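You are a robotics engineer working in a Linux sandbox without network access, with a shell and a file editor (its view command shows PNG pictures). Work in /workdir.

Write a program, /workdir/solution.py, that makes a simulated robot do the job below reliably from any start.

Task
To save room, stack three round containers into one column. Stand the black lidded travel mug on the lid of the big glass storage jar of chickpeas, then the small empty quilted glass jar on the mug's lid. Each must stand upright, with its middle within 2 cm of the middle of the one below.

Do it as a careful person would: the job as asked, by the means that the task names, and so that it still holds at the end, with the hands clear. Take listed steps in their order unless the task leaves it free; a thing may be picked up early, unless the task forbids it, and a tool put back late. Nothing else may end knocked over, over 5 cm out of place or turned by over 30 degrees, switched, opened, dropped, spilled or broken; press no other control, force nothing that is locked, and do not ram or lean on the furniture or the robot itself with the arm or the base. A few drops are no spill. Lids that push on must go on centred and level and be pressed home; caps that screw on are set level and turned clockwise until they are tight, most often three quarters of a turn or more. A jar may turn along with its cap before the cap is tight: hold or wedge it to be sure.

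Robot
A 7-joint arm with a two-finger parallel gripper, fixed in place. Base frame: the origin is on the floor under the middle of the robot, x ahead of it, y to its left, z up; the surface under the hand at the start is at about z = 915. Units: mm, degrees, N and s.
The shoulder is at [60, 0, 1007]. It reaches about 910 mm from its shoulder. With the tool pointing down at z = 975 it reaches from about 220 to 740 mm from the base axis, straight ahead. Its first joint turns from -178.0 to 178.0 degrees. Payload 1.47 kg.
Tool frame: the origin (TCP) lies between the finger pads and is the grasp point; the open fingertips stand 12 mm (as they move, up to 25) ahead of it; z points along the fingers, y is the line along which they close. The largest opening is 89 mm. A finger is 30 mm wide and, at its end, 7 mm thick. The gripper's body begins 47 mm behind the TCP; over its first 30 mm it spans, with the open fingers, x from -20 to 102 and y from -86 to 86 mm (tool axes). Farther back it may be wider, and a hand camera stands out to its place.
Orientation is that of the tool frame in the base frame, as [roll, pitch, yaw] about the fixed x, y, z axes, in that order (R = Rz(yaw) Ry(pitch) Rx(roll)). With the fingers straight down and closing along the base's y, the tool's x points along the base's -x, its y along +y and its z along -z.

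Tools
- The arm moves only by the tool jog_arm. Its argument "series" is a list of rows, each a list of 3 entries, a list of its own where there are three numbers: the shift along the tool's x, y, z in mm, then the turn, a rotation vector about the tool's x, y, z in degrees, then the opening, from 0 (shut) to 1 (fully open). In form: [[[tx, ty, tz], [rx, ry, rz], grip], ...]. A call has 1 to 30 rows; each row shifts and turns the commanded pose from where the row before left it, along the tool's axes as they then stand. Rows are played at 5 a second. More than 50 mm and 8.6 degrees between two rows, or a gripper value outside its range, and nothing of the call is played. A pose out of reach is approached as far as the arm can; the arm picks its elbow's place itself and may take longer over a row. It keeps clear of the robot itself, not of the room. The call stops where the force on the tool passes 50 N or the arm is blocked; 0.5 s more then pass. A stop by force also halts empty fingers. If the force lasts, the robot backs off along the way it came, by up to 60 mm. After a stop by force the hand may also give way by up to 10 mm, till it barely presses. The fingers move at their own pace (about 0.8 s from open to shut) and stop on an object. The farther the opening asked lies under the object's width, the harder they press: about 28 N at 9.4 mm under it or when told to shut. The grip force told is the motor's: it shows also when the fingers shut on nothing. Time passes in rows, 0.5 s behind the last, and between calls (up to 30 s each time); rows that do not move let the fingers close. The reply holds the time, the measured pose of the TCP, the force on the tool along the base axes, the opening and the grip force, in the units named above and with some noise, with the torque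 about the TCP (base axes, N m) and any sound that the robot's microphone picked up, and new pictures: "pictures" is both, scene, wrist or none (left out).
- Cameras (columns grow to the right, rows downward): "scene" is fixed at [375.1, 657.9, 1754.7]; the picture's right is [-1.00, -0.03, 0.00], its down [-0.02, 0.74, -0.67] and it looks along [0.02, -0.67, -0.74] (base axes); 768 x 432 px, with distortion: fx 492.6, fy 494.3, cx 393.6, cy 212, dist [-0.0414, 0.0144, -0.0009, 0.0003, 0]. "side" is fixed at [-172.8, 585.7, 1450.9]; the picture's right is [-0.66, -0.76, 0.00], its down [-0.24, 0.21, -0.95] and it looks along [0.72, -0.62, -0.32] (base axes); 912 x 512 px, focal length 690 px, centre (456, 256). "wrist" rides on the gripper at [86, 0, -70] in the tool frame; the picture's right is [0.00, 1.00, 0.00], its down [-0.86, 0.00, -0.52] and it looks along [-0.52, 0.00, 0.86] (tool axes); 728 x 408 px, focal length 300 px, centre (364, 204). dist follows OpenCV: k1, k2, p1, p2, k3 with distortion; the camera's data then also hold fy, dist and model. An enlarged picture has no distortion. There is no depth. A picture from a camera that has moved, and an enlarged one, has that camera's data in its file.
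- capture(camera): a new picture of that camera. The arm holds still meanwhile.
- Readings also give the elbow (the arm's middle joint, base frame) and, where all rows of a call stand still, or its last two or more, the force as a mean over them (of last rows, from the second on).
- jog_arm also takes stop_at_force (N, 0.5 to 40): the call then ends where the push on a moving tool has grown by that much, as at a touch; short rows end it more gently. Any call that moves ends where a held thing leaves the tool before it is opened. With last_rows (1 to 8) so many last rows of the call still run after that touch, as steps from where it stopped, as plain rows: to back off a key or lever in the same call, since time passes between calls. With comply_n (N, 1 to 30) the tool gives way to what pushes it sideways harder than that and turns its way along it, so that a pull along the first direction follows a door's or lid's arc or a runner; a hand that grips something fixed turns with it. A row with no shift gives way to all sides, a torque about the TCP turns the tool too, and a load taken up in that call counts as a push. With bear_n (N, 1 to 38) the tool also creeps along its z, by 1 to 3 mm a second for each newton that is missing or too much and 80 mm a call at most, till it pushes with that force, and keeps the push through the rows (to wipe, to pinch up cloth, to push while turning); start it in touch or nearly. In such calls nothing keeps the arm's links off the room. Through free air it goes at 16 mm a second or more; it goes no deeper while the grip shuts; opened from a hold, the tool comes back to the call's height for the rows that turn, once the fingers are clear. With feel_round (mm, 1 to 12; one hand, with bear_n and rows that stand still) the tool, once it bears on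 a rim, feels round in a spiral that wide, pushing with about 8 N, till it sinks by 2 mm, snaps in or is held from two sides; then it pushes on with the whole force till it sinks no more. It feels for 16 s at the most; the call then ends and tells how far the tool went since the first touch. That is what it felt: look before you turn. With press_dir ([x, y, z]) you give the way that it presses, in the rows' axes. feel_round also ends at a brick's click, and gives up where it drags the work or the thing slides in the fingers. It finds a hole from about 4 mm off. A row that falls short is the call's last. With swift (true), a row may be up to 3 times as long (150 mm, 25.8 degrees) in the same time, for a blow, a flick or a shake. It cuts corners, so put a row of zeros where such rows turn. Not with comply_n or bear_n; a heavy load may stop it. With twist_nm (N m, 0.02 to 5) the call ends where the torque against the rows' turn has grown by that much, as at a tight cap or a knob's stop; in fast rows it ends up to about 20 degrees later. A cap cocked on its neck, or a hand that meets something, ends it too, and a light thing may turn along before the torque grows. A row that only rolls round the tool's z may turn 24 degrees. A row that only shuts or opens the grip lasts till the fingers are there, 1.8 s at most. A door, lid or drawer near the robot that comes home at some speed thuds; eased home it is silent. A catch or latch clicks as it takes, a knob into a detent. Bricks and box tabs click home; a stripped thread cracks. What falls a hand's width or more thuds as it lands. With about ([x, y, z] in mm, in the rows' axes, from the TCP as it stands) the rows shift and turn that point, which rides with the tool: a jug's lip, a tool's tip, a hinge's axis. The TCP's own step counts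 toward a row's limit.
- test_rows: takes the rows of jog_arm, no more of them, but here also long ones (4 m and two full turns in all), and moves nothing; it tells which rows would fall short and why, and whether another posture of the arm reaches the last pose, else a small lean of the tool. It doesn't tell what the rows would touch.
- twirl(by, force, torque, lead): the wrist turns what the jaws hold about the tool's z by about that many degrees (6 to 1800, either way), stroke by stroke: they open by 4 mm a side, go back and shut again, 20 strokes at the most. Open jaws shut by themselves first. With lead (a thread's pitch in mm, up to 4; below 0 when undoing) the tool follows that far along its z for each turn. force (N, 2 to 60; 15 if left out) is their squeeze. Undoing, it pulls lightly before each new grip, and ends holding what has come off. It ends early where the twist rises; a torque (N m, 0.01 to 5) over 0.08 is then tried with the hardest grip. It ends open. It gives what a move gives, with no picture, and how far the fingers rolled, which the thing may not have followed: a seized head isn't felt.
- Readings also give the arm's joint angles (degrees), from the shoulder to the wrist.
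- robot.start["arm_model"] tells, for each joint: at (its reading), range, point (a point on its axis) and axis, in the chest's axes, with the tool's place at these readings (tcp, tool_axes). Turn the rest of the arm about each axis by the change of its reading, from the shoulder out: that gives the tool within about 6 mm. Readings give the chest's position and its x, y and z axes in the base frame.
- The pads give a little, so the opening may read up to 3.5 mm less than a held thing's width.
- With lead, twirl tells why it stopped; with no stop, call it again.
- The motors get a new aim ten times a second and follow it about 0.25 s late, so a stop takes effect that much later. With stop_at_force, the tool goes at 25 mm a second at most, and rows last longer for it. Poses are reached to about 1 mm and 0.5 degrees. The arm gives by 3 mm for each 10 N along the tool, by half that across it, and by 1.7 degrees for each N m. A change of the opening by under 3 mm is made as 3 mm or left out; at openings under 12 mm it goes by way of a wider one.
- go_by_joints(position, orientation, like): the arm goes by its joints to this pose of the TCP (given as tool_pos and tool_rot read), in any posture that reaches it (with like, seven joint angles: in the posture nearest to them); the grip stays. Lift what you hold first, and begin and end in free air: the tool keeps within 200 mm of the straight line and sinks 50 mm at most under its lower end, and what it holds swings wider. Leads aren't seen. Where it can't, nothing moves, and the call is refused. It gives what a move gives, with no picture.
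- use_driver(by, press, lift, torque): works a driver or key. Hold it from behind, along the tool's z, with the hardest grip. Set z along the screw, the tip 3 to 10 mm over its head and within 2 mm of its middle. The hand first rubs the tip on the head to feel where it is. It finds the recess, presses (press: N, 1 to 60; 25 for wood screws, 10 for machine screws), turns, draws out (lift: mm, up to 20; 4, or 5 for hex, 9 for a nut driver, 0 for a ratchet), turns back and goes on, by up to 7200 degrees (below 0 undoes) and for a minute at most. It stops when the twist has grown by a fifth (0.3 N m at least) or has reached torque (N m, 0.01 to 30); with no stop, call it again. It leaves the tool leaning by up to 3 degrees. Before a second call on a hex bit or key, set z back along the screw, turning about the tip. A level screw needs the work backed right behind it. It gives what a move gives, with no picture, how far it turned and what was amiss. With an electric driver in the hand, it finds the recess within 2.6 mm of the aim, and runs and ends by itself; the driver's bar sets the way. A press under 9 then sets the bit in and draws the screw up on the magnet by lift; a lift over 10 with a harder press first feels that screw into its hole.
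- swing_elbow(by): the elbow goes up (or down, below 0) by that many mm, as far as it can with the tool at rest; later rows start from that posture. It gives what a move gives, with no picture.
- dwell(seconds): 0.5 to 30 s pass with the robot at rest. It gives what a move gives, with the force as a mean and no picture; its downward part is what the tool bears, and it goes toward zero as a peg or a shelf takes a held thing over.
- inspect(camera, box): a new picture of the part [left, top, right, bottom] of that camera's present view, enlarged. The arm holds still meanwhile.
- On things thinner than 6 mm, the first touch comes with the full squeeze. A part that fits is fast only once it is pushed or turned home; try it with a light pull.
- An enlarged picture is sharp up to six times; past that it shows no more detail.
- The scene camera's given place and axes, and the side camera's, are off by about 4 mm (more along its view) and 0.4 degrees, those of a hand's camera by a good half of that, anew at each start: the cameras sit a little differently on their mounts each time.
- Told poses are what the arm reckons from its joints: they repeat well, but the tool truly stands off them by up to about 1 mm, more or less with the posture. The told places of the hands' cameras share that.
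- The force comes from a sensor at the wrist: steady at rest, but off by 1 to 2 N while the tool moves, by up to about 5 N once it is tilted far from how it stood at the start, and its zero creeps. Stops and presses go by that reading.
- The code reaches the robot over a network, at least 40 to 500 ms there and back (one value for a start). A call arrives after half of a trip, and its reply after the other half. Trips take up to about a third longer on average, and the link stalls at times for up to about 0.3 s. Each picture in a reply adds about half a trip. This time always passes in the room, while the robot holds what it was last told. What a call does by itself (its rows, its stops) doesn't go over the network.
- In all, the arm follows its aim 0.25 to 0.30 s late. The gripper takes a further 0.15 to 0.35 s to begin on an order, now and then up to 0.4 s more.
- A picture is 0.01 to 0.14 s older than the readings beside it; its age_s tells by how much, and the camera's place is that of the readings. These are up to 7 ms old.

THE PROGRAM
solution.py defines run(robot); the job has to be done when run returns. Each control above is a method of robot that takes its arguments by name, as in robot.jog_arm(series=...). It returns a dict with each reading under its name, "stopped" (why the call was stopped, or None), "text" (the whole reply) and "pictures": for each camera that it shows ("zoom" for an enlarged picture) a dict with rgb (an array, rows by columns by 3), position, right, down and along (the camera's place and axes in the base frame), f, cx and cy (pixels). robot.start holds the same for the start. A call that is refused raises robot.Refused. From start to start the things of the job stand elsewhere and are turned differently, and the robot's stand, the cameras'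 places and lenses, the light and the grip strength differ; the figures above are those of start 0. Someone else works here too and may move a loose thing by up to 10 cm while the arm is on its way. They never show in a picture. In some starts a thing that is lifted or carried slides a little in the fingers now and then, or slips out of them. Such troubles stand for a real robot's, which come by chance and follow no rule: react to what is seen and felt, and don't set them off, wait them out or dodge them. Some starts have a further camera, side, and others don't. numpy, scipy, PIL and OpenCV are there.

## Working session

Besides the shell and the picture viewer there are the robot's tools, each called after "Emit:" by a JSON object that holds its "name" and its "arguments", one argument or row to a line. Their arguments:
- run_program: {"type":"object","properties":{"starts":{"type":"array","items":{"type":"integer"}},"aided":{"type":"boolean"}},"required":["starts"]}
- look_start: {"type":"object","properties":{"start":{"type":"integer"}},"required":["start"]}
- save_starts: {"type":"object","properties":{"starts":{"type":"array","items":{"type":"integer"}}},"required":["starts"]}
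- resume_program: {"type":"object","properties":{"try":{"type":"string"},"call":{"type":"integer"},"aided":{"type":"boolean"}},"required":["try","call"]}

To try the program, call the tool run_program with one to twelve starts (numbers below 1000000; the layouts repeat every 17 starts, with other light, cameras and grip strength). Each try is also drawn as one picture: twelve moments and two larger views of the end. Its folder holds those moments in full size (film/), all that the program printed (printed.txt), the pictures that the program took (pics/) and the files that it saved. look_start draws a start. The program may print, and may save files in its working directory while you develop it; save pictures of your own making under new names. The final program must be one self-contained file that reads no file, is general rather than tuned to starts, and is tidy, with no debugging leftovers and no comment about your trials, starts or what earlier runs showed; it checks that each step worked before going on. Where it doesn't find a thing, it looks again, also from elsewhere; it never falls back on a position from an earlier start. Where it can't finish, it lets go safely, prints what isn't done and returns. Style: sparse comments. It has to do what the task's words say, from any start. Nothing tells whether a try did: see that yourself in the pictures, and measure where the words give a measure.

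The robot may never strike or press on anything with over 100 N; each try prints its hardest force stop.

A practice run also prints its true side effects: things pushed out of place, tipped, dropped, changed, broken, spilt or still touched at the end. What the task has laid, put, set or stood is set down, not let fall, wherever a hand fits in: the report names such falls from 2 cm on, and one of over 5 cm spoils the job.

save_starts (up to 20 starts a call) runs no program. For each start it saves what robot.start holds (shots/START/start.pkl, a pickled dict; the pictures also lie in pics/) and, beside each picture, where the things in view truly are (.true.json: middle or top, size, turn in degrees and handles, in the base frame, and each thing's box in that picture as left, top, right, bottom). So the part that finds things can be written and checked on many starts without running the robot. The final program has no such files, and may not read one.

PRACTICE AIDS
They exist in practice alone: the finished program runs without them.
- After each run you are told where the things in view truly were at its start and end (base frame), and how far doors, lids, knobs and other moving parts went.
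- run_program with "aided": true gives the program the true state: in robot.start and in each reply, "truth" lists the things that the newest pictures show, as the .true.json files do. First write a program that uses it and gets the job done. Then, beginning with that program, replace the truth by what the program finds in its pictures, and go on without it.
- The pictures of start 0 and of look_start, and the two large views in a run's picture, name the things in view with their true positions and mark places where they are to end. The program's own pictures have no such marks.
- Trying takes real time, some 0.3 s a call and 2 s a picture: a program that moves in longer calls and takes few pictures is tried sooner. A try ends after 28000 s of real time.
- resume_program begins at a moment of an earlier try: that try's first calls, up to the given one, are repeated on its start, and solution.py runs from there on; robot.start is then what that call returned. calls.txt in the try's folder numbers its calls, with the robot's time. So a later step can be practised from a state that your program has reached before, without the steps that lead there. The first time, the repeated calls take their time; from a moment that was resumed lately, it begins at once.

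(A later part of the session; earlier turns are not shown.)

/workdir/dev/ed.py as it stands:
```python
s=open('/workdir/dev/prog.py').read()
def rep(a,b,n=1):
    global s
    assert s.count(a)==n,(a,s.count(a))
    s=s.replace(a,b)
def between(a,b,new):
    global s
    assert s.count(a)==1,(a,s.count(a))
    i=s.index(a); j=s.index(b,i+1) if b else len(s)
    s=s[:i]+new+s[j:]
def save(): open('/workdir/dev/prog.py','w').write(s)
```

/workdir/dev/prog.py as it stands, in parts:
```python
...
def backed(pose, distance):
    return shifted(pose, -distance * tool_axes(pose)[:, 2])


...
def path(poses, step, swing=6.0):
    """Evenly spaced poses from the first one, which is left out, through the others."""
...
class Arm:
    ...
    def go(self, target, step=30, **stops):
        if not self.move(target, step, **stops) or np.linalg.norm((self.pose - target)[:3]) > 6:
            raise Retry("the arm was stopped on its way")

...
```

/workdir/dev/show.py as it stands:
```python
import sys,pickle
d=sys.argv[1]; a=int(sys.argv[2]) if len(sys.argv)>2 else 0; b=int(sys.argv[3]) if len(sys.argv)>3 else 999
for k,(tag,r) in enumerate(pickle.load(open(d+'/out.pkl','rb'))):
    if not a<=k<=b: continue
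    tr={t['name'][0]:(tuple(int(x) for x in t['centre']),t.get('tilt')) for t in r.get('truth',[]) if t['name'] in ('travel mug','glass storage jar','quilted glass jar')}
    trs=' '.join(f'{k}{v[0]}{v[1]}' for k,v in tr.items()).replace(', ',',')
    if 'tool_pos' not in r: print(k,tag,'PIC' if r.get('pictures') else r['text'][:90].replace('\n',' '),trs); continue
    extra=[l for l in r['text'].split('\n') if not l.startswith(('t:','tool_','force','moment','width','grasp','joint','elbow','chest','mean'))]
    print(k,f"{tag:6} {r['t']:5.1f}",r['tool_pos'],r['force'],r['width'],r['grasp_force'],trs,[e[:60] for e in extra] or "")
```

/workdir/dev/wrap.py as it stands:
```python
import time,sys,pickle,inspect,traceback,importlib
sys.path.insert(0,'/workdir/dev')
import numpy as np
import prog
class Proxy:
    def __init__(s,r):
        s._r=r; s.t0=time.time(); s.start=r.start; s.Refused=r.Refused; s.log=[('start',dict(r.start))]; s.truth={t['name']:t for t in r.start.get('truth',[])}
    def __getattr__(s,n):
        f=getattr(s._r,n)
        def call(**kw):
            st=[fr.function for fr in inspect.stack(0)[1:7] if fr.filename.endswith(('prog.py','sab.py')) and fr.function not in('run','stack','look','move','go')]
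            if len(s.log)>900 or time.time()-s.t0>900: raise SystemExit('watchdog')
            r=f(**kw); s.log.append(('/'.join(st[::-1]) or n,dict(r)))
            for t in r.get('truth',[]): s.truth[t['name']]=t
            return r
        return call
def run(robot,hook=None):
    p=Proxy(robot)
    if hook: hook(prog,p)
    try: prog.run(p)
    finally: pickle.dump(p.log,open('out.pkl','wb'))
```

```bash
cd /workdir/dev; wc -l prog.py; cat prog.py | sed -n 1,430p
```

```text
855 prog.py
"""Stand the travel mug on the storage jar, and the quilted jar on the mug.

Things are found in the hand camera's pictures by laying their round profiles on the edges seen.
A pose is (x, y, z, heading, roll, pitch); with no roll or pitch the fingers are level, camera on top.
"""
import copy
import itertools
from contextlib import suppress
from dataclasses import dataclass, replace
from functools import cached_property

import cv2
import numpy as np
from scipy.ndimage import maximum_filter
from scipy.spatial.transform import Rotation

X, Y, UP = np.eye(3)
COUNTER = 915.0
AREA = ((310, 810), (-680, 580))
LOOKOUTS = ((500, 0), (500, -260), (500, 260), (660, -130), (660, 130), (400, -440), (400, 440))
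SHOULDER = np.array([60.0, 0.0, 1007.0])
LEVEL_HAND = np.column_stack([UP, -Y, X])
CAMERA_AT, CAMERA_DIP = np.array([86.0, 0.0, -70.0]), 31  # in the tool frame
PALM = 42  # free room behind the TCP
FINGERTIP = np.array([-15.0, 0.0, 25.0])  # the lower edge of the shut fingers
CENTRED, ALLOWED = 13, 20
FAINT, LIKELY, SURE = 0.22, 0.36, 0.5  # match scores: enough where expected, worth a second look, and needing none
ATTEMPTS, PRESSES = 12, 3

# Balls (x, y, z, radius) in the tool frame that cover the open hand; the last is the wrist.
HAND = np.array([(x, side * y, z, r) for side in (-1, 1) for x, y, z, r in (
    (8, 47, 4, 8), (-8, 47, 4, 8), (8, 50, -10, 9), (-8, 50, -10, 9), (8, 54, -25, 11), (-8, 54, -25, 11),
    (0, 64, -40, 14), (0, 73, -58, 14), (0, 60, -80, 16), (0, 35, -70, 26), (0, 25, -105, 36))]
    + [(86, 0, -72, 28), (-48, 0, -115, 32), (0, 0, -145, 45), (0, 0, -190, 48), (0, 0, -245, 55),
       (-76, 0, -247, 70)], float)


class Retry(Exception):
    """A step did not work, and is worth another try."""


class Stuck(Exception):
    """The job cannot go on."""


def unit(v):
    return v / np.linalg.norm(v, axis=-1, keepdims=True)


def level(azimuth):
    return np.array([np.cos(np.radians(azimuth)), np.sin(np.radians(azimuth)), 0.0])


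def azimuth_of(v, near=0.0):
    return near + (np.degrees(np.arctan2(v[1], v[0])) - near + 180) % 360 - 180


def apart(a, b):
    return np.linalg.norm(a[:2] - b[:2])


# Things

@dataclass(frozen=True)
class Kind:
    name: str
    height: float
    radius: float
    parts: tuple  # convex pieces of the profile that shows, as (height, radius) pairs
    material: str  # the View map that tells it from its surroundings
    edges: tuple  # the View maps in which its outline shows
    balance: float = 0.0  # the height of its centre of weight

    @property
    def profile(self):
        return sum(self.parts, ())


JAR = Kind("storage jar", 180, 50, (((164, 50), (178.5, 50), (180, 48.5)),), "wood", ("wood",))
MUG = Kind("travel mug", 175, 41,
           (((0, 32), (2, 33.3), (62, 34.3)), ((62, 34.3), (82, 39), (153, 40.7), (167, 40.7), (175, 36.5))),
           "black", ("shade",), balance=95)
GLASS = Kind("quilted jar", 98, 40, (((0, 35.5), (5, 38.5), (15, 40.3), (72, 40.3), (93, 39), (98, 37.7)),),
             "facets", ("shade", "facets"), balance=42)


@dataclass
class Thing:
    kind: Kind
    base: np.ndarray
    axis: np.ndarray
    score: float = 0.0

    @property
    def top(self):
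        return self.base + self.kind.height * self.axis

    @property
    def middle(self):
        return (self.base + self.top) / 2

    @property
    def upright(self):
        return self.axis[2] > 0.9

    def shifted(self, shift):
        return replace(self, base=self.base + shift)

    def swung(self, degrees):
        axis = level(azimuth_of(self.axis) + degrees)
        return replace(self, base=self.middle - axis * self.kind.height / 2, axis=axis)

    def rings(self, profile, count=72, grow=0.0):
        a = unit(np.cross(self.axis, X if self.upright else UP))
        t = np.linspace(0, 2 * np.pi, count, endpoint=False)[:, None]
        ring = np.cos(t) * a + np.sin(t) * np.cross(self.axis, a)
        return np.vstack([self.base + h * self.axis + (r + grow) * ring for h, r in profile])

    def patch(self, heights, offsets):
        """A level grid of points through the axis of a lying thing."""
        side = np.cross(UP, self.axis)
        return np.array([self.base + h * self.axis + s * side for h in heights for s in offsets])

    def probes(self):
        """Points that show just inside the thing, and points that show beside it."""
        height, radius = self.kind.height, self.kind.radius
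        if self.upright:
            heights = np.linspace(self.kind.profile[0][0], height, 6)[1:]
            body = list(zip(heights, np.interp(heights, *np.transpose(self.kind.profile))))
            return self.rings(body, 8, -8), self.rings(body[1::3], 16, 16)
        return [np.vstack([self.patch(np.linspace(-grow, height + grow, 8), (-radius - grow, radius + grow)),
                           self.patch((-grow, height + grow), np.linspace(-25, 25, 4))]) for grow in (-4, 20)]


# Seeing

def sample(image, uv):
    flat = uv.reshape(-1, uv.shape[-2], 2).astype(np.float32)
    out = np.concatenate([cv2.remap(image, part, None, cv2.INTER_LINEAR)
                          for part in np.array_split(flat, len(flat) // 30000 + 1)])
    return out.reshape(uv.shape[:-1] + image.shape[2:])


def blur(image, sigma):
    return cv2.GaussianBlur(image, (0, 0), sigma)


def gradient(image, sigma):
    return np.dstack(np.gradient(blur(image, sigma))[::-1]) * (2.5 * np.hypot(sigma, 0.8))


class View:
    """A picture, its camera, and maps of how much each pixel looks like each material."""

    def __init__(self, picture, offset=0.0):
        self.rgb = picture["rgb"].astype(np.float32) + 4
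        self.position = np.array(picture["position"]) + offset
        self.axes = np.array([picture["right"], picture["down"], picture["along"]])
        self.f, self.centre = picture["f"], np.array([picture["cx"], picture["cy"]]) - 0.5
        self.grey = self.rgb.mean(2)
        self.shade = -np.log(self.grey)
        low, high = np.percentile(self.grey, [55, 90])
        self.white = np.median(self.rgb[(self.grey >= low) & (self.grey <= high)], axis=0)
        self.free = np.zeros_like(self.grey)
        self.free[3:-3, 3:-3] = 1

    def project(self, points):
        local = (points - self.position) @ self.axes.T
        return self.centre + self.f * local[..., :2] / np.maximum(local[..., 2:], 5)

    def behind(self, bodies):
        """The same view, less what these convex bodies hide."""
        view = copy.copy(self)
        view.free = self.free.copy()
        for points in bodies:
            cv2.fillConvexPoly(view.free, cv2.convexHull(self.project(points).astype(np.int32)), 0)
        return view

    @cached_property
    def tint(self):
        r, g, b = cv2.split(np.log(blur(self.rgb, 0.8) / self.white))
        return (r + g) / 2 - b, r - g

    @cached_property
    def wood(self):
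        yellow, red = self.tint
        return np.clip((yellow - 0.6 * np.maximum(red - 0.5 * yellow, 0)) / 0.5, 0, 1)

    @cached_property
    def black(self):
        return np.clip((0.62 - self.grey / self.white.mean()) / 0.17, 0, 1)

    @cached_property
    def facets(self):
        grey = blur(self.grey, 0.6)
        closed = cv2.morphologyEx(grey, cv2.MORPH_CLOSE, np.ones((7, 7)))
        lines = np.clip((closed - grey) / self.white.mean() / 0.1 - 0.4, 0, 1)
        plain = np.clip(2 - np.hypot(*self.tint) / 0.1, 0, 1)
        return np.clip(2.5 * blur(lines * plain, 2.5), 0, 1)


def outline(view, thing):
    """Points on the thing's silhouette, and their outward normals in the picture."""
    hulls = []
    for part in thing.kind.parts:
        points = thing.rings(part)
        uv = view.project(points).astype(np.float32)
        order = cv2.convexHull(uv, returnPoints=False)[:, 0]
        hulls.append((points[order], uv[order]))
    found = []
    for points, uv in hulls:
        step = np.roll(uv, -1, 0) - uv
        length = np.r_[0, np.cumsum(np.linalg.norm(step, axis=1))]
        at = np.arange(0, length[-1], max(2.5, length[-1] / 160))
        k = np.searchsorted(length, at, "right") - 1
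        share = ((at - length[k]) / (length[k + 1] - length[k]))[:, None]
        spots = points[k] + share * (np.roll(points, -1, 0) - points)[k]
        normals = unit(step[k][:, ::-1] * [1, -1])
        keep = [all(cv2.pointPolygonTest(other, tuple(p), False) < 0 for _, other in hulls if other is not uv)
                for p in view.project(spots) + normals]
        found.append(np.hstack([spots, normals])[keep])
    found = np.vstack(found)
    return found[:, :3], found[:, 3:]


def edge_support(view, slope, points, normals, gap):
    """How well the picture's edges agree with each of many outlines."""
    def soft(v):
        return v / (v + 0.15)

    uv = view.project(points)
    seen, g = sample(view.free, uv), sample(slope, uv)
    across = -(g * normals).sum(-1)
    along = np.abs(g[..., 0] * normals[:, 1] - g[..., 1] * normals[:, 0])
    beyond = np.abs((sample(slope, uv + gap * normals) * normals).sum(-1))
    value = soft(np.maximum(across - along, 0)) - 0.5 * soft(beyond)
    return (value * seen).sum(-1) / np.maximum(seen.sum(-1), 0.4 * len(normals))


def align(view, cue, silhouette, span, ways, play=0.0):
    """The shift along the ways, up to span, that lays a silhouette on a cue's edges; and its score."""
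    reach = 7 if len(ways) < 3 else 5
    grid = np.array(list(itertools.product(range(-reach, reach + 1), repeat=len(ways))))
    shift, step = np.zeros(3), span / reach
    while True:
        points, normals = silhouette(shift)
        if len(points) < 10:
            return shift, 0.0
        scale = view.f / np.linalg.norm(points - view.position, axis=1).mean()
        sigma = max(0.7, max(0.5 * step, play) * scale)
        shifts = step * grid @ np.array(ways)
        score = edge_support(view, gradient(cue, sigma), points + shifts[:, None], normals, 2 + 2.5 * sigma)
        shift = shift + shifts[score.argmax()]
        if step < 0.3:
            return shift, score.max()
        step /= 3


def camera_offset(view, tcp, axes, width):
    """How far the camera sits from its told place (tool axes), judged by the open fingers."""
    w, tip = width / 2, 11.5
    edges = [((12, w, tip), (-12, w, tip)), ((-15, w, 8), (-15, w, -20)),
             ((15, w + 6, tip), (15, w + 3, tip)), ((15, w + 7, 0), (15, w + 7, 9))]
    points, normals = [], []
    for side, ends in itertools.product((-1, 1), edges):
        line = tcp + (np.linspace(*ends, 12) * [1, side, 1]) @ axes.T
        du, dv = unit(view.project(line[-1]) - view.project(line[0]))
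        points.extend(line)
        normals.extend([(-side * dv, side * du)] * len(line))
    shift, score = align(view, view.shade, lambda by: (np.array(points) + by, np.array(normals)), 7, axes.T)
    return -shift @ axes, score


def best(things):
    return max(things, key=lambda thing: thing.score, default=None)


def fit(view, thing, edge, span):
    shift, score = align(view, getattr(view, edge), lambda by: outline(view, thing.shifted(by)), span, (X, Y), play=1.2)
    return replace(thing.shifted(shift), score=score)


def refit(view, thing, span=18):
    """The thing where it shows best near its supposed place."""
    if thing.upright:
        return best(fit(view, thing, edge, span) for edge in thing.kind.edges)
    for swings in (-16, -8, 0, 8, 16), (-4, -2, 0, 2, 4):
        thing = best(fit(view, thing.swung(swing), "shade", span) for swing in swings)
    return thing


def quilting(view, thing):
    """How much pattern shows near a lying thing's base; a mouth has only its thread, which runs across."""
    uv = view.project(thing.patch(range(6, 28), range(-26, 27))).reshape(22, 53, 2)
    return np.abs(np.diff(sample(blur(view.shade, 1.5), uv))).mean()


def sits_right(view, thing):
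    """Whether the held quilted jar shows where it was gripped, neither turned nor slid far down."""
    ways = [thing.axis, 0.4 * unit(np.cross(thing.axis, view.axes[0]))]
    lowered = thing.shifted(-20 * thing.axis)
    shift, score = align(view, view.facets, lambda by: outline(view, lowered.shifted(by)), 25, ways, play=1)
    return score > 0.28 and shift @ thing.axis > 8


def guesses(view, kind, height, axes):
    """The likeliest places for a thing's middle, by its material inside its outline and not outside."""
    cue = blur(getattr(view, kind.material), 1.5)
    xs, ys = (np.arange(low, high, 7.0) for low, high in AREA)
    places = np.stack(np.meshgrid(xs, ys, [height]), -1).reshape(-1, 1, 3)
    things, scores = [Thing(kind, -axis * kind.height / 2, axis) for axis in axes], []
    for thing in things:
        means = []
        for points in thing.probes():
            uv = view.project(places + points)
            seen = sample(view.free, uv)
            means.append((sample(cue, uv) * seen).sum(1) / np.maximum(seen.sum(1), 0.6 * len(points)))
        scores.append((means[0] - 0.7 * means[1]).reshape(len(ys), len(xs)))
    score, which = np.max(scores, 0), np.argmax(scores, 0).ravel()
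    peaks = np.flatnonzero((score == maximum_filter(score, 11)) & (score > 0.2))
    peaks = peaks[np.argsort(-score.flat[peaks])][:3]
    return [replace(things[which[k]].shifted(places[k, 0]), score=score.flat[k]) for k in peaks]


def search(view, kind, floors, may_lie=False):
    """The best match in the whole view, scored by material and outline together; or None."""
    def matches(height, axes):
        for guess in guesses(view, kind, height, axes):
            ways = [guess] if guess.upright else [guess, guess.swung(180)]
            thing = best(refit(view, way, 21) for way in ways)
            yield replace(thing, score=np.sqrt(guess.score * max(thing.score, 0)))

    found = [thing for floor in floors for thing in matches(floor + kind.height / 2, [UP])]
    if may_lie and not any(thing.score > 0.58 for thing in found):
        found += matches(COUNTER + kind.radius, [level(a) for a in range(0, 180, 12)])
    return best(thing for thing in found if thing.score > LIKELY)


# Poses and plans

def posed(position, heading, pitch, roll=0.0):
    return np.r_[position, heading, roll, pitch]


def tool_axes(pose):
    return Rotation.from_euler("ZXY", pose[3:], degrees=True).as_matrix() @ LEVEL_HAND


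def radial(point):
    return azimuth_of(point[:3] - SHOULDER)


def shifted(pose, shift):
    return np.r_[pose[:3] + shift, pose[3:]]


def backed(pose, distance):
    return shifted(pose, -distance * tool_axes(pose)[:, 2])


def at_height(pose, height):
    return np.r_[pose[:2], height, pose[3:]]


def drawn_in(pose, radius):
    return shifted(pose, -level(radial(pose)) * max(apart(pose, SHOULDER) - radius, 0))


def aimed(point, height, pitch, aside=0.0):
    """The pose at this height from which the camera sees a point, so far aside in the picture."""
    pose = posed(point, radial(point), pitch)
    camera = tool_axes(pose) @ CAMERA_AT
    sight = tool_axes(posed(point, radial(point), max(pitch + CAMERA_DIP, 58))) @ [0, aside, 1]
    return shifted(pose, sight * (height + camera[2] - point[2]) / sight[2] - camera)


def strain(pose):
    """How much too near the shoulder, or too far from it, the wrist is at or just behind a pose."""
    reaches = [np.linalg.norm(backed(pose, distance)[:3] - SHOULDER) for distance in (247, 347)]
    return max(330 - min(reaches), max(reaches) - 680, 0)


def path(poses, step, swing=6.0):
    """Evenly spaced poses from the first one, which is left out, through the others."""
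    points = []
    for a, b in zip(poses, poses[1:]):
        count = max(np.linalg.norm((b - a)[:3]) / step, np.linalg.norm((b - a)[3:]) / swing, 1)
        points.extend(np.linspace(a, b, int(np.ceil(count)) + 1)[1:])
    return points


def clearance(poses, balls, obstacles):
    """The least gap between the hand or forearm and the upright obstacles along a way."""
    spots = np.array([pose[:3] + balls[:, :3] @ tool_axes(pose).T for pose in path(poses, 40, 20)])
    forearm = np.linspace(spots[:, -1], SHOULDER + 270 * UP, 8, axis=1)
    spots, radii = np.hstack([spots, forearm]), np.r_[balls[:, 3], [70] * 8]
    gaps = [np.inf]
    for thing in obstacles:
        beside = np.linalg.norm((spots - thing.base)[..., :2], axis=-1) - thing.kind.radius
        above = spots[..., 2] - thing.top[2]
        gaps.append((np.hypot(np.maximum(beside, 0), np.maximum(above, 0)) - radii).min())
    return min(gaps)


@dataclass(frozen=True)
class Grip:
    """A hold across a thing, with the fingers leaning toward its base."""
    kind: Kind
    hold: float  # the best height for the fingers
    lean: float
    short: float = 0.0  # the TCP stays this far short of the thing's axis

    @cached_property
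    def hang(self):
        """How far the TCP is from the base; the palm has to clear the top."""
        lean = np.radians(max(self.lean, 1))
        clear = [h - (PALM - (r - self.short) * np.cos(lean)) / np.sin(lean) for h, r in self.kind.profile]
        return max(self.hold, *clear)

    def hover(self, support):
        """A height at which the thing clears a support, however far it has slid in the fingers."""
        return support.top[2] + self.kind.height + 22

    def resting(self, support, side):
        """The pose that stands the thing on a support, with the hand turned to one side if need be."""
        swings = range(30 if self.lean < 30 else 0, 76, 15)  # a level hand straight ahead would flip the wrist
        thing = Thing(self.kind, support.top, UP)
        poses = [self.pose(thing, radial(thing.base) + side * swing) for swing in swings]
        return poses[np.argmin([strain(pose) + 0.2 * swing for pose, swing in zip(poses, swings)])]
```

```bash
cd /workdir/dev; cat prog.py | sed -n 430,900p
```

```text
    def pose(self, thing, heading, roll=0.0):
        if thing.upright:
            pose = posed(np.zeros(3), heading, self.lean)
        else:
            pose = posed(np.zeros(3), azimuth_of(thing.axis, heading), 90 + self.lean, roll)
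        return shifted(pose, thing.base - self.held(pose).base)

    def held(self, pose):
        axes, lean = tool_axes(pose), np.radians(self.lean)
        axis, inward = axes @ [np.cos(lean), 0, -np.sin(lean)], axes @ [np.sin(lean), 0, np.cos(lean)]
        return Thing(self.kind, pose[:3] + self.short * inward - self.hang * axis, axis)

    def balls(self):
        lean, radius = np.radians(self.lean), self.kind.radius
        return [(-t * np.cos(lean), 0, t * np.sin(lean), radius) for t in np.linspace(0, self.hang - 20, 4)]


# The mug is taken from the side, below its lid, which is wider than its body and only pushed on.
GRIPS = {MUG: [Grip(MUG, 134, 0, 3)], GLASS: [Grip(GLASS, 55, lean) for lean in (50, 45, 55, 40, 60, 35, 65, 70)]}


@dataclass
class Plan:
    grip: Grip
    side: float  # +1 where the hand points left of the way out from the shoulder, else -1
    route: list  # poses from the travelling height down toward the thing
    grasp: np.ndarray
    lifted: np.ndarray
    cost: float


def plans(thing, support, cruise):
    """Ways to take a thing; a lying one is stood up in the hand on the way back."""
    kind, outward = thing.kind, radial(thing.middle)
    inward = np.copysign(1, radial(support.top) - outward)
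    if thing.upright:
        for (rank, grip), swing in itertools.product(enumerate(GRIPS[kind]), range(-90, 91, 5)):
            grasp = grip.pose(thing, outward + swing)
            height = max(cruise, grip.hover(support))
            high = drawn_in(at_height(backed(grasp, 100), height), 560)
            side = np.sign(swing) or inward
            cost = 3 * rank + 0.4 * abs(swing) + 0.5 * strain(grasp) + 15 * (side != inward)
            yield Plan(grip, side, [high], grasp, at_height(grasp, min(grasp[2] + 130, height)), cost)
        return
    for lean, roll, swing, near in itertools.product(range(-16, 25, 8), range(-30, 31, 15), (-40, 0, 40), (-90, 90)):
        grip, bearing = Grip(kind, kind.balance, lean, min(abs(lean), 5)), outward + swing
        grasp = grip.pose(thing, bearing + near, roll)
        spot = (SHOULDER + 420 * level(bearing))[:2]
        route = [posed([*spot, max(cruise, 1360, grip.hover(support))], bearing, 15), posed([*spot, 1300], bearing, 60),
                 posed([*spot, 1130], bearing, 90), posed([*spot, 1130], grasp[3], 90)]
        cost = (abs(lean - 2) + 0.5 * abs(roll) + 0.2 * abs(swing) + 0.1 * abs(grasp[3] - bearing)
                + 0.5 * strain(grasp))
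        yield Plan(grip, inward, route, grasp, backed(grasp, 100), cost)


# The arm

class Arm:
    def __init__(self, robot):
        self.robot, self.opening, self.holding, self.lid_loose = robot, 1.0, False, False
        self.offset, self.offset_score = np.zeros(3), 0.3
        start = robot.start
        self.note(start, radial(np.array(start["tool_pos"])) - start["joint angles"][6])

    def note(self, reply, heading):
        self.axes = Rotation.from_euler("xyz", reply["tool_rot"], degrees=True).as_matrix()
        turn, roll, pitch = Rotation.from_matrix(self.axes @ LEVEL_HAND.T).as_euler("ZXY", degrees=True)
        self.pose = posed(reply["tool_pos"], azimuth_of(level(turn), heading), pitch, roll)
        self.width = reply["width"]
        for sound in reply.get("heard", "").split(", "):
            self.lid_loose = {"pop": True, "snap": False}.get(sound, self.lid_loose)
        if self.holding and (self.width < 60 or reply["grasp_force"] < 6):
            self.holding = False
            raise Retry("it slipped out of the fingers")

    def rows(self, poses):
        rows, position, axes = [], self.pose[:3], self.axes
        for pose in poses:
            turn = Rotation.from_matrix(axes.T @ tool_axes(pose)).as_rotvec(degrees=True)
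            rows.append([((pose[:3] - position) @ axes).tolist(), turn.tolist(), self.opening])
            position, axes = pose[:3], tool_axes(pose)
        return rows

    def reaches(self, poses):
        rows = self.rows(path([self.pose, *poses], 300, 45)[:30])
        try:
            return "would fall short" not in self.robot.test_rows(series=rows)["text"]
        except self.robot.Refused:
            return False

    def move(self, target, step=30, **stops):
        """Go straight toward a pose; tell whether nothing stopped the arm."""
        for _ in range(3):
            poses = path([self.pose, target], step)
            reply = self.robot.jog_arm(series=self.rows(poses[:30]), pictures="none", **stops)
            self.note(reply, (self.pose[3] + poses[:30][-1][3]) / 2)
            if reply["stopped"] or len(poses) <= 30:
                return not reply["stopped"]
        return False

    def go(self, target, step=30, **stops):
        if not self.move(target, step, **stops) or np.linalg.norm((self.pose - target)[:3]) > 6:
            raise Retry("the arm was stopped on its way")

    def stay(self, rows, **options):
        reply = self.robot.jog_arm(series=[[[0, 0, 0], [0, 0, 0], self.opening]] * rows, pictures="none", **options)
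        self.note(reply, self.pose[3])

    def fingers(self, opening):
        self.opening, self.holding = min(opening, 1.0), False
        self.stay(3)

    def unfold(self, pose):
        """Turn the camera outward and take a posture with the elbow up."""
        self.move(posed([*self.pose[:2], max(self.pose[2], 1280)], 0, 90))
        self.move(pose)
        orientation = Rotation.from_matrix(tool_axes(pose)).as_euler("xyz", degrees=True)
        try:
            self.note(self.robot.go_by_joints(position=pose[:3].tolist(), orientation=orientation.tolist(),
                                              like=[0, -50, 0, 110, 0, 75, 0]), pose[3])
        except self.robot.Refused:
            pass

    def look(self, calibrate=False):
        picture = self.robot.capture(camera="wrist")["pictures"]["wrist"]
        if calibrate:
            offset, score = camera_offset(View(picture), self.pose[:3], self.axes, self.width)
            if score > self.offset_score:
                self.offset, self.offset_score = offset, score
        return View(picture, self.axes @ self.offset)

    def finger_hulls(self):
        finger = np.array([(x, self.width / 2 + y, z) for x in (-18, 18)
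                           for y, z in ((-2, 15), (10, 15), (-3, -30), (19, -30), (-15, -47), (19, -47))])
        return [self.pose[:3] + (finger * [1, side, 1]) @ self.axes.T for side in (-1, 1)]

    def zoom(self, point):
        """A view around a point, enlarged four times."""
        view = self.look()
        half = np.array(view.grey.shape[::-1]) // 8
        middle = np.clip(view.project(point), half, 7 * half).astype(int)
        reply = self.robot.inspect(camera="wrist", box=[*(middle - half).tolist(), *(middle + half).tolist()])
        return View(reply["pictures"]["zoom"], self.axes @ self.offset)


# The job

class Job:
    def __init__(self, robot):
        self.arm = Arm(robot)
        self.known = {}
        self.cruise = 1330.0  # the travelling height, which only ever rises
        self.plan = None
        self.way_out = []
        self.blocked = []  # grasps that met something
        self.presses = 0

    def remember(self, thing):
        self.known[thing.kind] = thing
        self.cruise = max(self.cruise, thing.top[2] + 50)
        return thing

    def covered(self, thing):
        return any(np.linalg.norm(other.base - thing.top) < 45 for other in self.others(thing.kind))

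    def others(self, kind):
        return [thing for thing in self.known.values() if thing.kind is not kind and thing.upright]

    def look(self, kind, floor, calibrate=False):
        """A view for finding a thing that stands at this height, less the fingers and what else may hide it."""
        things = [thing for thing in self.others(kind) if thing.top[2] > floor + 10]
        if self.arm.holding:
            things.append(self.plan.grip.held(self.arm.pose))
        bodies = [thing.rings(((0, thing.kind.profile[0][1]), *thing.kind.profile), 24, 2) for thing in things]
        return self.arm.look(calibrate).behind(bodies + self.arm.finger_hulls())

    def track(self, thing):
        """The thing as seen now near its supposed place, or None."""
        seen = refit(self.look(thing.kind, thing.base[2]), thing)
        return seen if seen.score > FAINT else None

    def examine(self, thing):
        """A lying thing seen closely from straight above, with its base at the right end; or None."""
        self.arm.move(drawn_in(aimed(thing.middle, self.cruise, 90 - CAMERA_DIP), 640))
        view = self.arm.zoom(thing.middle)
        ways = [refit(view, thing.swung(swing)) for swing in (0, 180)]
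        seen = max(ways, key=lambda way: quilting(view, way)) if thing.kind is GLASS else best(ways)
        return seen if seen.score > FAINT else None

    def find(self, kind, floors, may_lie=False):
        """Look for a thing from here, then over its last place, then from elsewhere."""
        def spot(point):
            if point is not None:
                self.arm.move(drawn_in(aimed(point, cruise, 45), 540))
            return search(self.look(kind, floors[0], calibrate=True), kind, floors, may_lie)

        points = [np.r_[place, floors[0]] for place in LOOKOUTS]
        if kind in self.known:
            points.insert(0, self.known.pop(kind).middle)
        cruise, found = max(self.cruise, self.arm.pose[2]), []
        for point in [None, *points]:
            thing = spot(point)
            if thing and not (thing.upright and thing.score > SURE):
                thing = spot(thing.middle) or thing
            if thing and not thing.upright:
                thing = self.examine(thing)
            if thing and (thing.score > SURE or not thing.upright):
                found = [thing]
                break
            found += [thing] if thing else []
        if not found:
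            raise Stuck(f"the {kind.name} was not found")
        return self.remember(best(found))

    def choose_plan(self, thing, support):
        obstacles = [other for other in self.others(thing.kind) if apart(other.base, thing.middle) > 45]
        ranked = []
        for plan in plans(thing, support, self.cruise):
            way_in = [*plan.route, backed(plan.grasp, 100), plan.grasp]
            laden = np.vstack([plan.grip.balls(), HAND])
            gap = min(clearance(way_in, HAND, obstacles),
                      clearance([plan.grasp, plan.lifted, *plan.route[::-1]], laden, obstacles))
            if gap > -2:
                tried = sum(np.abs(plan.grasp - pose).max() < 14 for pose in self.blocked)
                ranked.append((plan.cost + 3 * max(25 - gap, 0) + 40 * tried, plan, way_in))
        can_place, refusals = {}, 0
        for _, plan, way_in in sorted(ranked, key=lambda entry: entry[0]):
            hold = plan.grip, plan.side
            if hold not in can_place:
                rest = plan.grip.resting(support, plan.side)
                can_place[hold] = self.arm.reaches([at_height(rest, plan.grip.hover(support)), rest, backed(rest, 75)])
            if can_place[hold]:
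                if self.arm.reaches([*way_in, plan.lifted]):
                    return plan
                refusals += 1
                if refusals > 60:
                    break
        raise Retry("no free way leads to it")

    def withdraw(self):
        while self.way_out:
            self.arm.go(self.way_out[-1])
            self.way_out.pop()

    def held_well(self):
        """The mug's lid keeps it from sliding far unless it pops off; the jar has to be looked at."""
        if self.plan.grip.kind is MUG:
            return not self.arm.lid_loose
        return sits_right(self.arm.look(), self.plan.grip.held(self.arm.pose))

    def pick(self, thing, support):
        plan = self.plan = self.choose_plan(thing, support)
        self.arm.move(at_height(self.arm.pose, max(self.arm.pose[2], self.cruise)))
        for pose in plan.route:
            self.arm.go(pose)
            self.way_out.append(pose)
        self.way_out.append(backed(plan.grasp, 100))
        for distance, slack in (100, 14), (60, 3.5):
            self.arm.go(backed(plan.grasp, distance))
            seen = self.track(thing)
            if seen is None or apart(seen.top, thing.top) > slack:
                raise Retry("it is no longer where it was seen")
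            thing = self.remember(seen)
            grasp = plan.grip.pose(thing, *plan.grasp[3:5])
            plan.grasp, plan.lifted = grasp, plan.lifted + grasp - plan.grasp
        if not self.arm.move(plan.grasp, step=10, stop_at_force=5):
            self.blocked.append(plan.grasp)
            raise Retry("the fingers met something on their way to it")
        self.arm.fingers(0.0)
        if not 73 < self.arm.width < 85:
            raise Retry("the fingers did not close on it")
        self.arm.holding = True
        self.way_out.pop()
        self.arm.go(plan.lifted, step=10)
        if not self.held_well():
            raise Retry("it slid in the fingers")
        self.withdraw()

    def sight(self, support):
        """Find the support again, looking past the held thing."""
        grip, kind, floor = self.plan.grip, support.kind, support.base[2]
        pitch = max(grip.lean, 27 if grip.kind is GLASS else 0)  # only the empty jar may be tipped for a better view
        for aside in 0.85, 0.85, 1.2, 0.85, 0.5, 0.85:
            self.arm.move(aimed(support.top, grip.hover(support), pitch, -self.plan.side * aside))
            seen = self.track(support)
            if seen and apart(seen.base, support.base) < 12:
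                return self.remember(seen)
            support = search(self.look(kind, floor), kind, [floor]) or support
        raise Retry(f"the {kind.name} is not in sight")

    def set_down(self, rest):
        """Lower the held thing until it touches; it may have slid down in the fingers."""
        self.arm.move(shifted(rest, 24 * UP), step=4, stop_at_force=4)
        expected = rest[2]
        for _ in range(5):
            if self.arm.move(shifted(rest, -8 * UP), step=0.8, stop_at_force=3):
                break
            if abs(self.arm.pose[2] - expected) < 2:
                return True
            expected = self.arm.pose[2]
        return False

    def release(self):
        """Ease the grip and sink a little before opening, so that no ledge rides along on a finger."""
        self.arm.fingers((self.arm.width + 5) / 89)
        self.arm.move(shifted(self.arm.pose, -4 * UP), step=2, stop_at_force=3)
        self.arm.fingers(1.0)
        self.arm.move(backed(self.arm.pose, 75), step=10)

    def place(self, support):
        """Stand the held thing on the support; return it as seen afterwards."""
        grip = self.plan.grip
        self.cruise = max(self.cruise, support.top[2] + grip.kind.height + 50)
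        for _ in range(3):
            support = self.sight(support)
            if not self.held_well():
                raise Retry("it slid in the fingers")
            rest = grip.resting(support, self.plan.side)
            self.arm.go(at_height(rest, grip.hover(support)))
            self.way_out = [self.arm.pose]
            if self.set_down(rest):
                break
            self.withdraw()
        else:
            raise Retry("it found no footing")
        self.way_out = []
        thing = self.remember(Thing(grip.kind, support.top, UP))
        self.release()
        seen = self.track(thing)
        self.arm.move(aimed(thing.base, self.cruise, 35))
        seen = seen or self.track(thing)
        if not seen:
            raise Retry(f"it is not seen on the {support.kind.name}")
        return self.remember(seen)

    def put_back(self):
        plan = self.plan
        if np.linalg.norm((self.arm.pose - plan.lifted)[:3]) > 6:
            self.withdraw()
            for pose in [*plan.route, plan.lifted]:
                self.arm.move(pose)
        self.way_out = list(plan.route)
        if not self.set_down(plan.grasp):
            counter = posed([*plan.grasp[:2], COUNTER + 10], plan.grasp[3], max(plan.grasp[5], 50))
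            self.arm.move(counter, step=5, stop_at_force=4)
        self.release()

    def free_hand(self):
        """Put back what is still held, open, and rise to the travelling height."""
        if self.arm.holding:
            with suppress(Retry):
                self.put_back()
        if self.arm.opening < 1:
            self.arm.fingers(1.0)
        while self.way_out:
            self.arm.move(self.way_out.pop(), step=20)
        if self.arm.pose[2] < self.cruise - 10:
            self.arm.move(at_height(self.arm.pose, self.cruise))

    def press_lid(self, mug):
        """Press the lid home with the shut fingers; on the counter, rub it round in case it lies askew."""
        if not mug.upright or self.presses == PRESSES:
            raise Stuck("the mug's lid has come loose and does not go back on")
        self.presses += 1
        pose = posed(mug.top, radial(mug.top), 50)
        touch = shifted(pose, -tool_axes(pose) @ FINGERTIP)
        self.arm.go(at_height(touch, self.cruise))
        self.arm.fingers(0.0)
        self.way_out = [self.arm.pose]
        self.arm.move(shifted(touch, 25 * UP), step=5, stop_at_force=5)
        pressed = not self.arm.move(shifted(touch, -15 * UP), step=1.5, stop_at_force=22)
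        if pressed and self.arm.lid_loose and mug.base[2] < COUNTER + 10:
            self.arm.stay(10, bear_n=20, feel_round=8, press_dir=(-UP @ self.arm.axes).tolist())
        self.withdraw()
        self.free_hand()
        if not self.arm.lid_loose:
            self.presses = 0

    def stack(self, kind, below, floor):
        thing = None
        for attempts_left in range(ATTEMPTS, -1, -1):
            try:
                if thing is None:
                    if below not in self.known or not self.covered(self.known[below]):
                        self.find(below, [floor])
                    thing = self.find(kind, [COUNTER, floor + below.height], may_lie=True)
                support = self.known[below]
                if self.arm.lid_loose and not self.covered(self.known[MUG]):
                    self.press_lid(self.known[MUG])
                    thing = None
                elif apart(thing.base, support.base) < CENTRED:
                    return
                elif attempts_left:
                    self.pick(thing, support)
                    thing = self.place(support)
            except Retry as reason:
                print(f"The {kind.name}: {reason}.")
                thing = None
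                self.free_hand()
        raise Stuck("every attempt failed")

    def report(self, steps):
        for kind, below, _ in steps:
            offset = apart(self.known[kind].base, self.known[below].base)
            verdict = "Done" if offset < ALLOWED else "Not done"
            print(f"{verdict}: the {kind.name} stands on the {below.name}, {offset:.0f} mm off its middle.")
        if self.arm.lid_loose:
            print("Not done: the mug's lid is loose.")


def run(robot):
    job = Job(robot)
    steps, done = [(MUG, JAR, COUNTER), (GLASS, MUG, COUNTER + JAR.height)], 0
    try:
        job.arm.unfold(posed([350, 0, job.cruise], 0, 46))
        for step in steps:
            job.stack(*step)
            done += 1
    except (Stuck, robot.Refused) as reason:
        job.free_hand()
        for kind, below, _ in steps[done:]:
            print(f"Not done: the {kind.name} is not on the {below.name} ({reason}).")
        return
    job.arm.move(drawn_in(posed(job.arm.pose[:3], job.arm.pose[3], 45), 250))
    job.report(steps)
```

```bash
cd /workdir/dev; python show.py ../runs/050_start319 0 30; cat ../runs/050_start319/printed.txt | head -50
```

```text
0 start    0.0 [373.2, 52.2, 1279.4] [0.0, 0.0, 0.0] 88.9 0.1 t(424,248,991)0 g(651,-41,997)0 q(413,-51,964)0 
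1 unfold   6.9 [373.0, 52.0, 1279.4] [0.2, -0.2, 0.1] 88.9 0.1 t(424,248,991)0 g(651,-41,997)0 q(413,-51,964)0 
2 unfold   8.1 [373.0, 52.1, 1280.2] [0.0, 0.3, 0.1] 88.9 0.0 t(424,248,991)0 g(651,-41,997)0 q(413,-51,964)0 
3 unfold  10.6 [349.9, 1.2, 1329.8] [0.7, 0.0, 0.5] 88.9 0.1 t(424,248,991)0 g(651,-41,997)0 q(413,-51,964)0 
4 unfold  12.6 [350.2, 0.2, 1329.7] [0.4, -0.5, 0.2] 88.9 0.0 t(424,248,991)0 g(651,-41,997)0 q(413,-51,964)0 
5 find/spot PIC t(424,248,991)0 g(651,-41,997)0 q(413,-51,964)0
6 find/spot PIC t(424,248,991)0 g(651,-41,997)0 q(413,-51,964)0
7 pick/choose_plan/reaches every row is in reach t(424,248,991)0 g(651,-41,997)0 q(413,-51,964)0
8 pick/choose_plan/reaches every row is in reach t(424,248,991)0 g(651,-41,997)0 q(413,-51,964)0
9 pick    16.6 [349.9, 0.2, 1330.0] [0.1, -0.4, 0.2] 88.9 0.1 t(424,248,991)0 g(651,-41,997)0 q(413,-51,964)0 
10 pick    20.2 [389.6, 211.3, 1330.4] [0.5, -0.2, 0.4] 88.9 0.0 t(424,248,991)0 g(651,-41,997)0 q(413,-51,964)0 
11 pick    23.2 [388.2, 215.5, 1101.1] [0.1, -0.9, 2.6] 88.9 0.1 t(424,251,992)2 g(651,-41,997)0 q(413,-51,964)0 ['stops so far: 1, the hardest at 74 N', 'stopped in row 10: the force on the tool passed its limit at']
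12 free_hand  24.7 [386.5, 219.3, 1100.4] [-0.4, -1.1, 3.9] 88.9 0.0 t(423,252,993)3 g(651,-41,997)0 q(413,-51,964)0 ['stops so far: 2, the hardest at 74 N', 'stopped in row 3: the force on the tool passed its limit at ']
13 free_hand  28.1 [389.8, 215.0, 1329.6] [0.3, -0.5, 0.8] 88.9 0.0 t(424,248,991)0 g(651,-41,997)0 q(413,-51,964)0 ['stops so far: 2, the hardest at 74 N']
14 find/spot PIC t(424,248,991)0 g(651,-41,997)0 q(413,-51,964)0
15 find/spot PIC t(424,248,991)0 g(651,-41,997)0 q(413,-51,964)0
16 find/spot  34.8 [371.4, 127.0, 1330.2] [0.4, -0.1, -0.1] 88.9 0.1 t(424,248,991)0 g(651,-41,997)0 q(413,-51,964)0 ['stops so far: 2, the hardest at 74 N']
17 find/spot PIC t(424,248,991)0 g(651,-41,997)0 q(413,-51,964)0
18 pick/choose_plan/reaches every row is in reach t(424,248,991)0 g(651,-41,997)0 q(413,-51,964)0
19 pick/choose_plan/reaches every row is in reach t(424,248,991)0 g(651,-41,997)0 q(413,-51,964)0
20 pick    38.1 [371.4, 127.0, 1330.4] [0.4, -0.2, 0.2] 88.9 0.1 t(424,248,991)0 g(651,-41,997)0 q(413,-51,964)0 ['stops so far: 2, the hardest at 74 N']
21 pick    41.3 [321.9, 276.2, 1330.5] [0.4, -1.0, 1.1] 88.9 0.0 t(424,248,991)0 g(651,-41,997)0 q(413,-51,964)0 ['stops so far: 2, the hardest at 74 N']
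22 pick    44.3 [320.6, 274.4, 1048.7] [0.6, -0.5, 0.6] 88.9 0.1 t(424,248,991)0 g(651,-41,997)0 q(413,-51,964)0 ['stops so far: 2, the hardest at 74 N']
23 pick/track PIC t(424,248,991)0 g(651,-41,997)0 q(413,-51,964)0
24 pick    46.4 [364.5, 264.4, 1048.9] [1.3, -0.7, 0.9] 88.9 0.0 t(424,248,991)0 g(651,-41,997)0 q(413,-51,964)0 ['stops so far: 2, the hardest at 74 N']
25 pick/track PIC t(424,248,991)0 g(651,-41,997)0 q(413,-51,964)0
26 pick    50.4 [421.9, 248.5, 1049.1] [0.4, -0.5, 0.6] 88.9 0.1 t(424,248,991)0 g(651,-41,997)0 q(413,-51,964)0 ['stops so far: 2, the hardest at 74 N']
27 pick/fingers/stay  52.9 [421.6, 248.3, 1049.3] [0.1, -1.0, 0.8] 79.3 27.3 t(424,248,992)0 g(651,-41,997)0 q(413,-51,964)0 ['stops so far: 2, the hardest at 74 N']
28 pick    56.5 [421.5, 248.2, 1178.7] [0.4, -0.6, -2.0] 79.3 27.7 t(424,248,1121)0 g(651,-41,997)0 q(413,-51,964)0 ['stops so far: 2, the hardest at 74 N']
29 pick/withdraw  58.8 [322.0, 276.7, 1330.8] [0.6, -0.7, -2.4] 79.3 27.6 t(324,276,1274)0 g(651,-41,997)0 q(413,-51,964)0 ['stops so far: 2, the hardest at 74 N']
30 place/sight  61.5 [563.3, 250.7, 1291.9] [0.1, -0.3, -2.1] 79.3 27.3 t(565,250,1235)0 g(651,-41,997)0 q(413,-51,964)0 ['stops so far: 2, the hardest at 74 N']
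shift storage jar [-78. -61.   0.]
shift travel mug [ 62. -78.   0.]
The travel mug: the arm was stopped on its way.
The quilted jar: it slid in the fingers.
The quilted jar: it slipped out of the fingers.
Done: the travel mug stands on the storage jar, 6 mm off its middle.
Done: the quilted jar stands on the travel mug, 3 mm off its middle.
```

```bash
cd /workdir/dev; cp prog.py prog_v5.py; cat > /tmp/e.py <<'EOF'
import sys; sys.path.insert(0,'/workdir/dev')
from ed import *
rep("""        self.way_out.append(backed(plan.grasp, 100))
        for distance, slack in (100, 14), (60, 3.5):
            self.arm.go(backed(plan.grasp, distance))
""","""        for distance, slack in (100, 14), (60, 3.5):
            self.arm.go(backed(plan.grasp, distance), step=10, stop_at_force=8)
            self.way_out = [*plan.route, backed(plan.grasp, 100)]
""")
save()
EOF
python /tmp/e.py; diff prog_v5.py prog.py; cat ../solution.py; cat sab2.py
```

```text
687d686
<         self.way_out.append(backed(plan.grasp, 100))
689c688,689
<             self.arm.go(backed(plan.grasp, distance))
---
>             self.arm.go(backed(plan.grasp, distance), step=10, stop_at_force=8)
>             self.way_out = [*plan.route, backed(plan.grasp, 100)]
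import sys
sys.path.insert(0,'/workdir/dev')
import wrap,sab2
def run(robot): wrap.run(robot,sab2.hook)
import numpy as np
def hook(prog,p):
    old=prog.Job.find; done=set(); rng=np.random.default_rng(int(abs(p.start['tool_pos'][1])*10))
    def find(self,kind,floors,may_lie=False):
        t=old(self,kind,floors,may_lie)
        if kind is not prog.GLASS and kind not in done:
            done.add(kind); a=rng.choice([-1,1])*rng.uniform(60,180); d=rng.uniform(40,100)*prog.level(prog.radial(t.base)+a)
            print('shift',kind.name,d.round()); t=self.known[kind]=t.shifted(d)
        return t
    prog.Job.find=find
```

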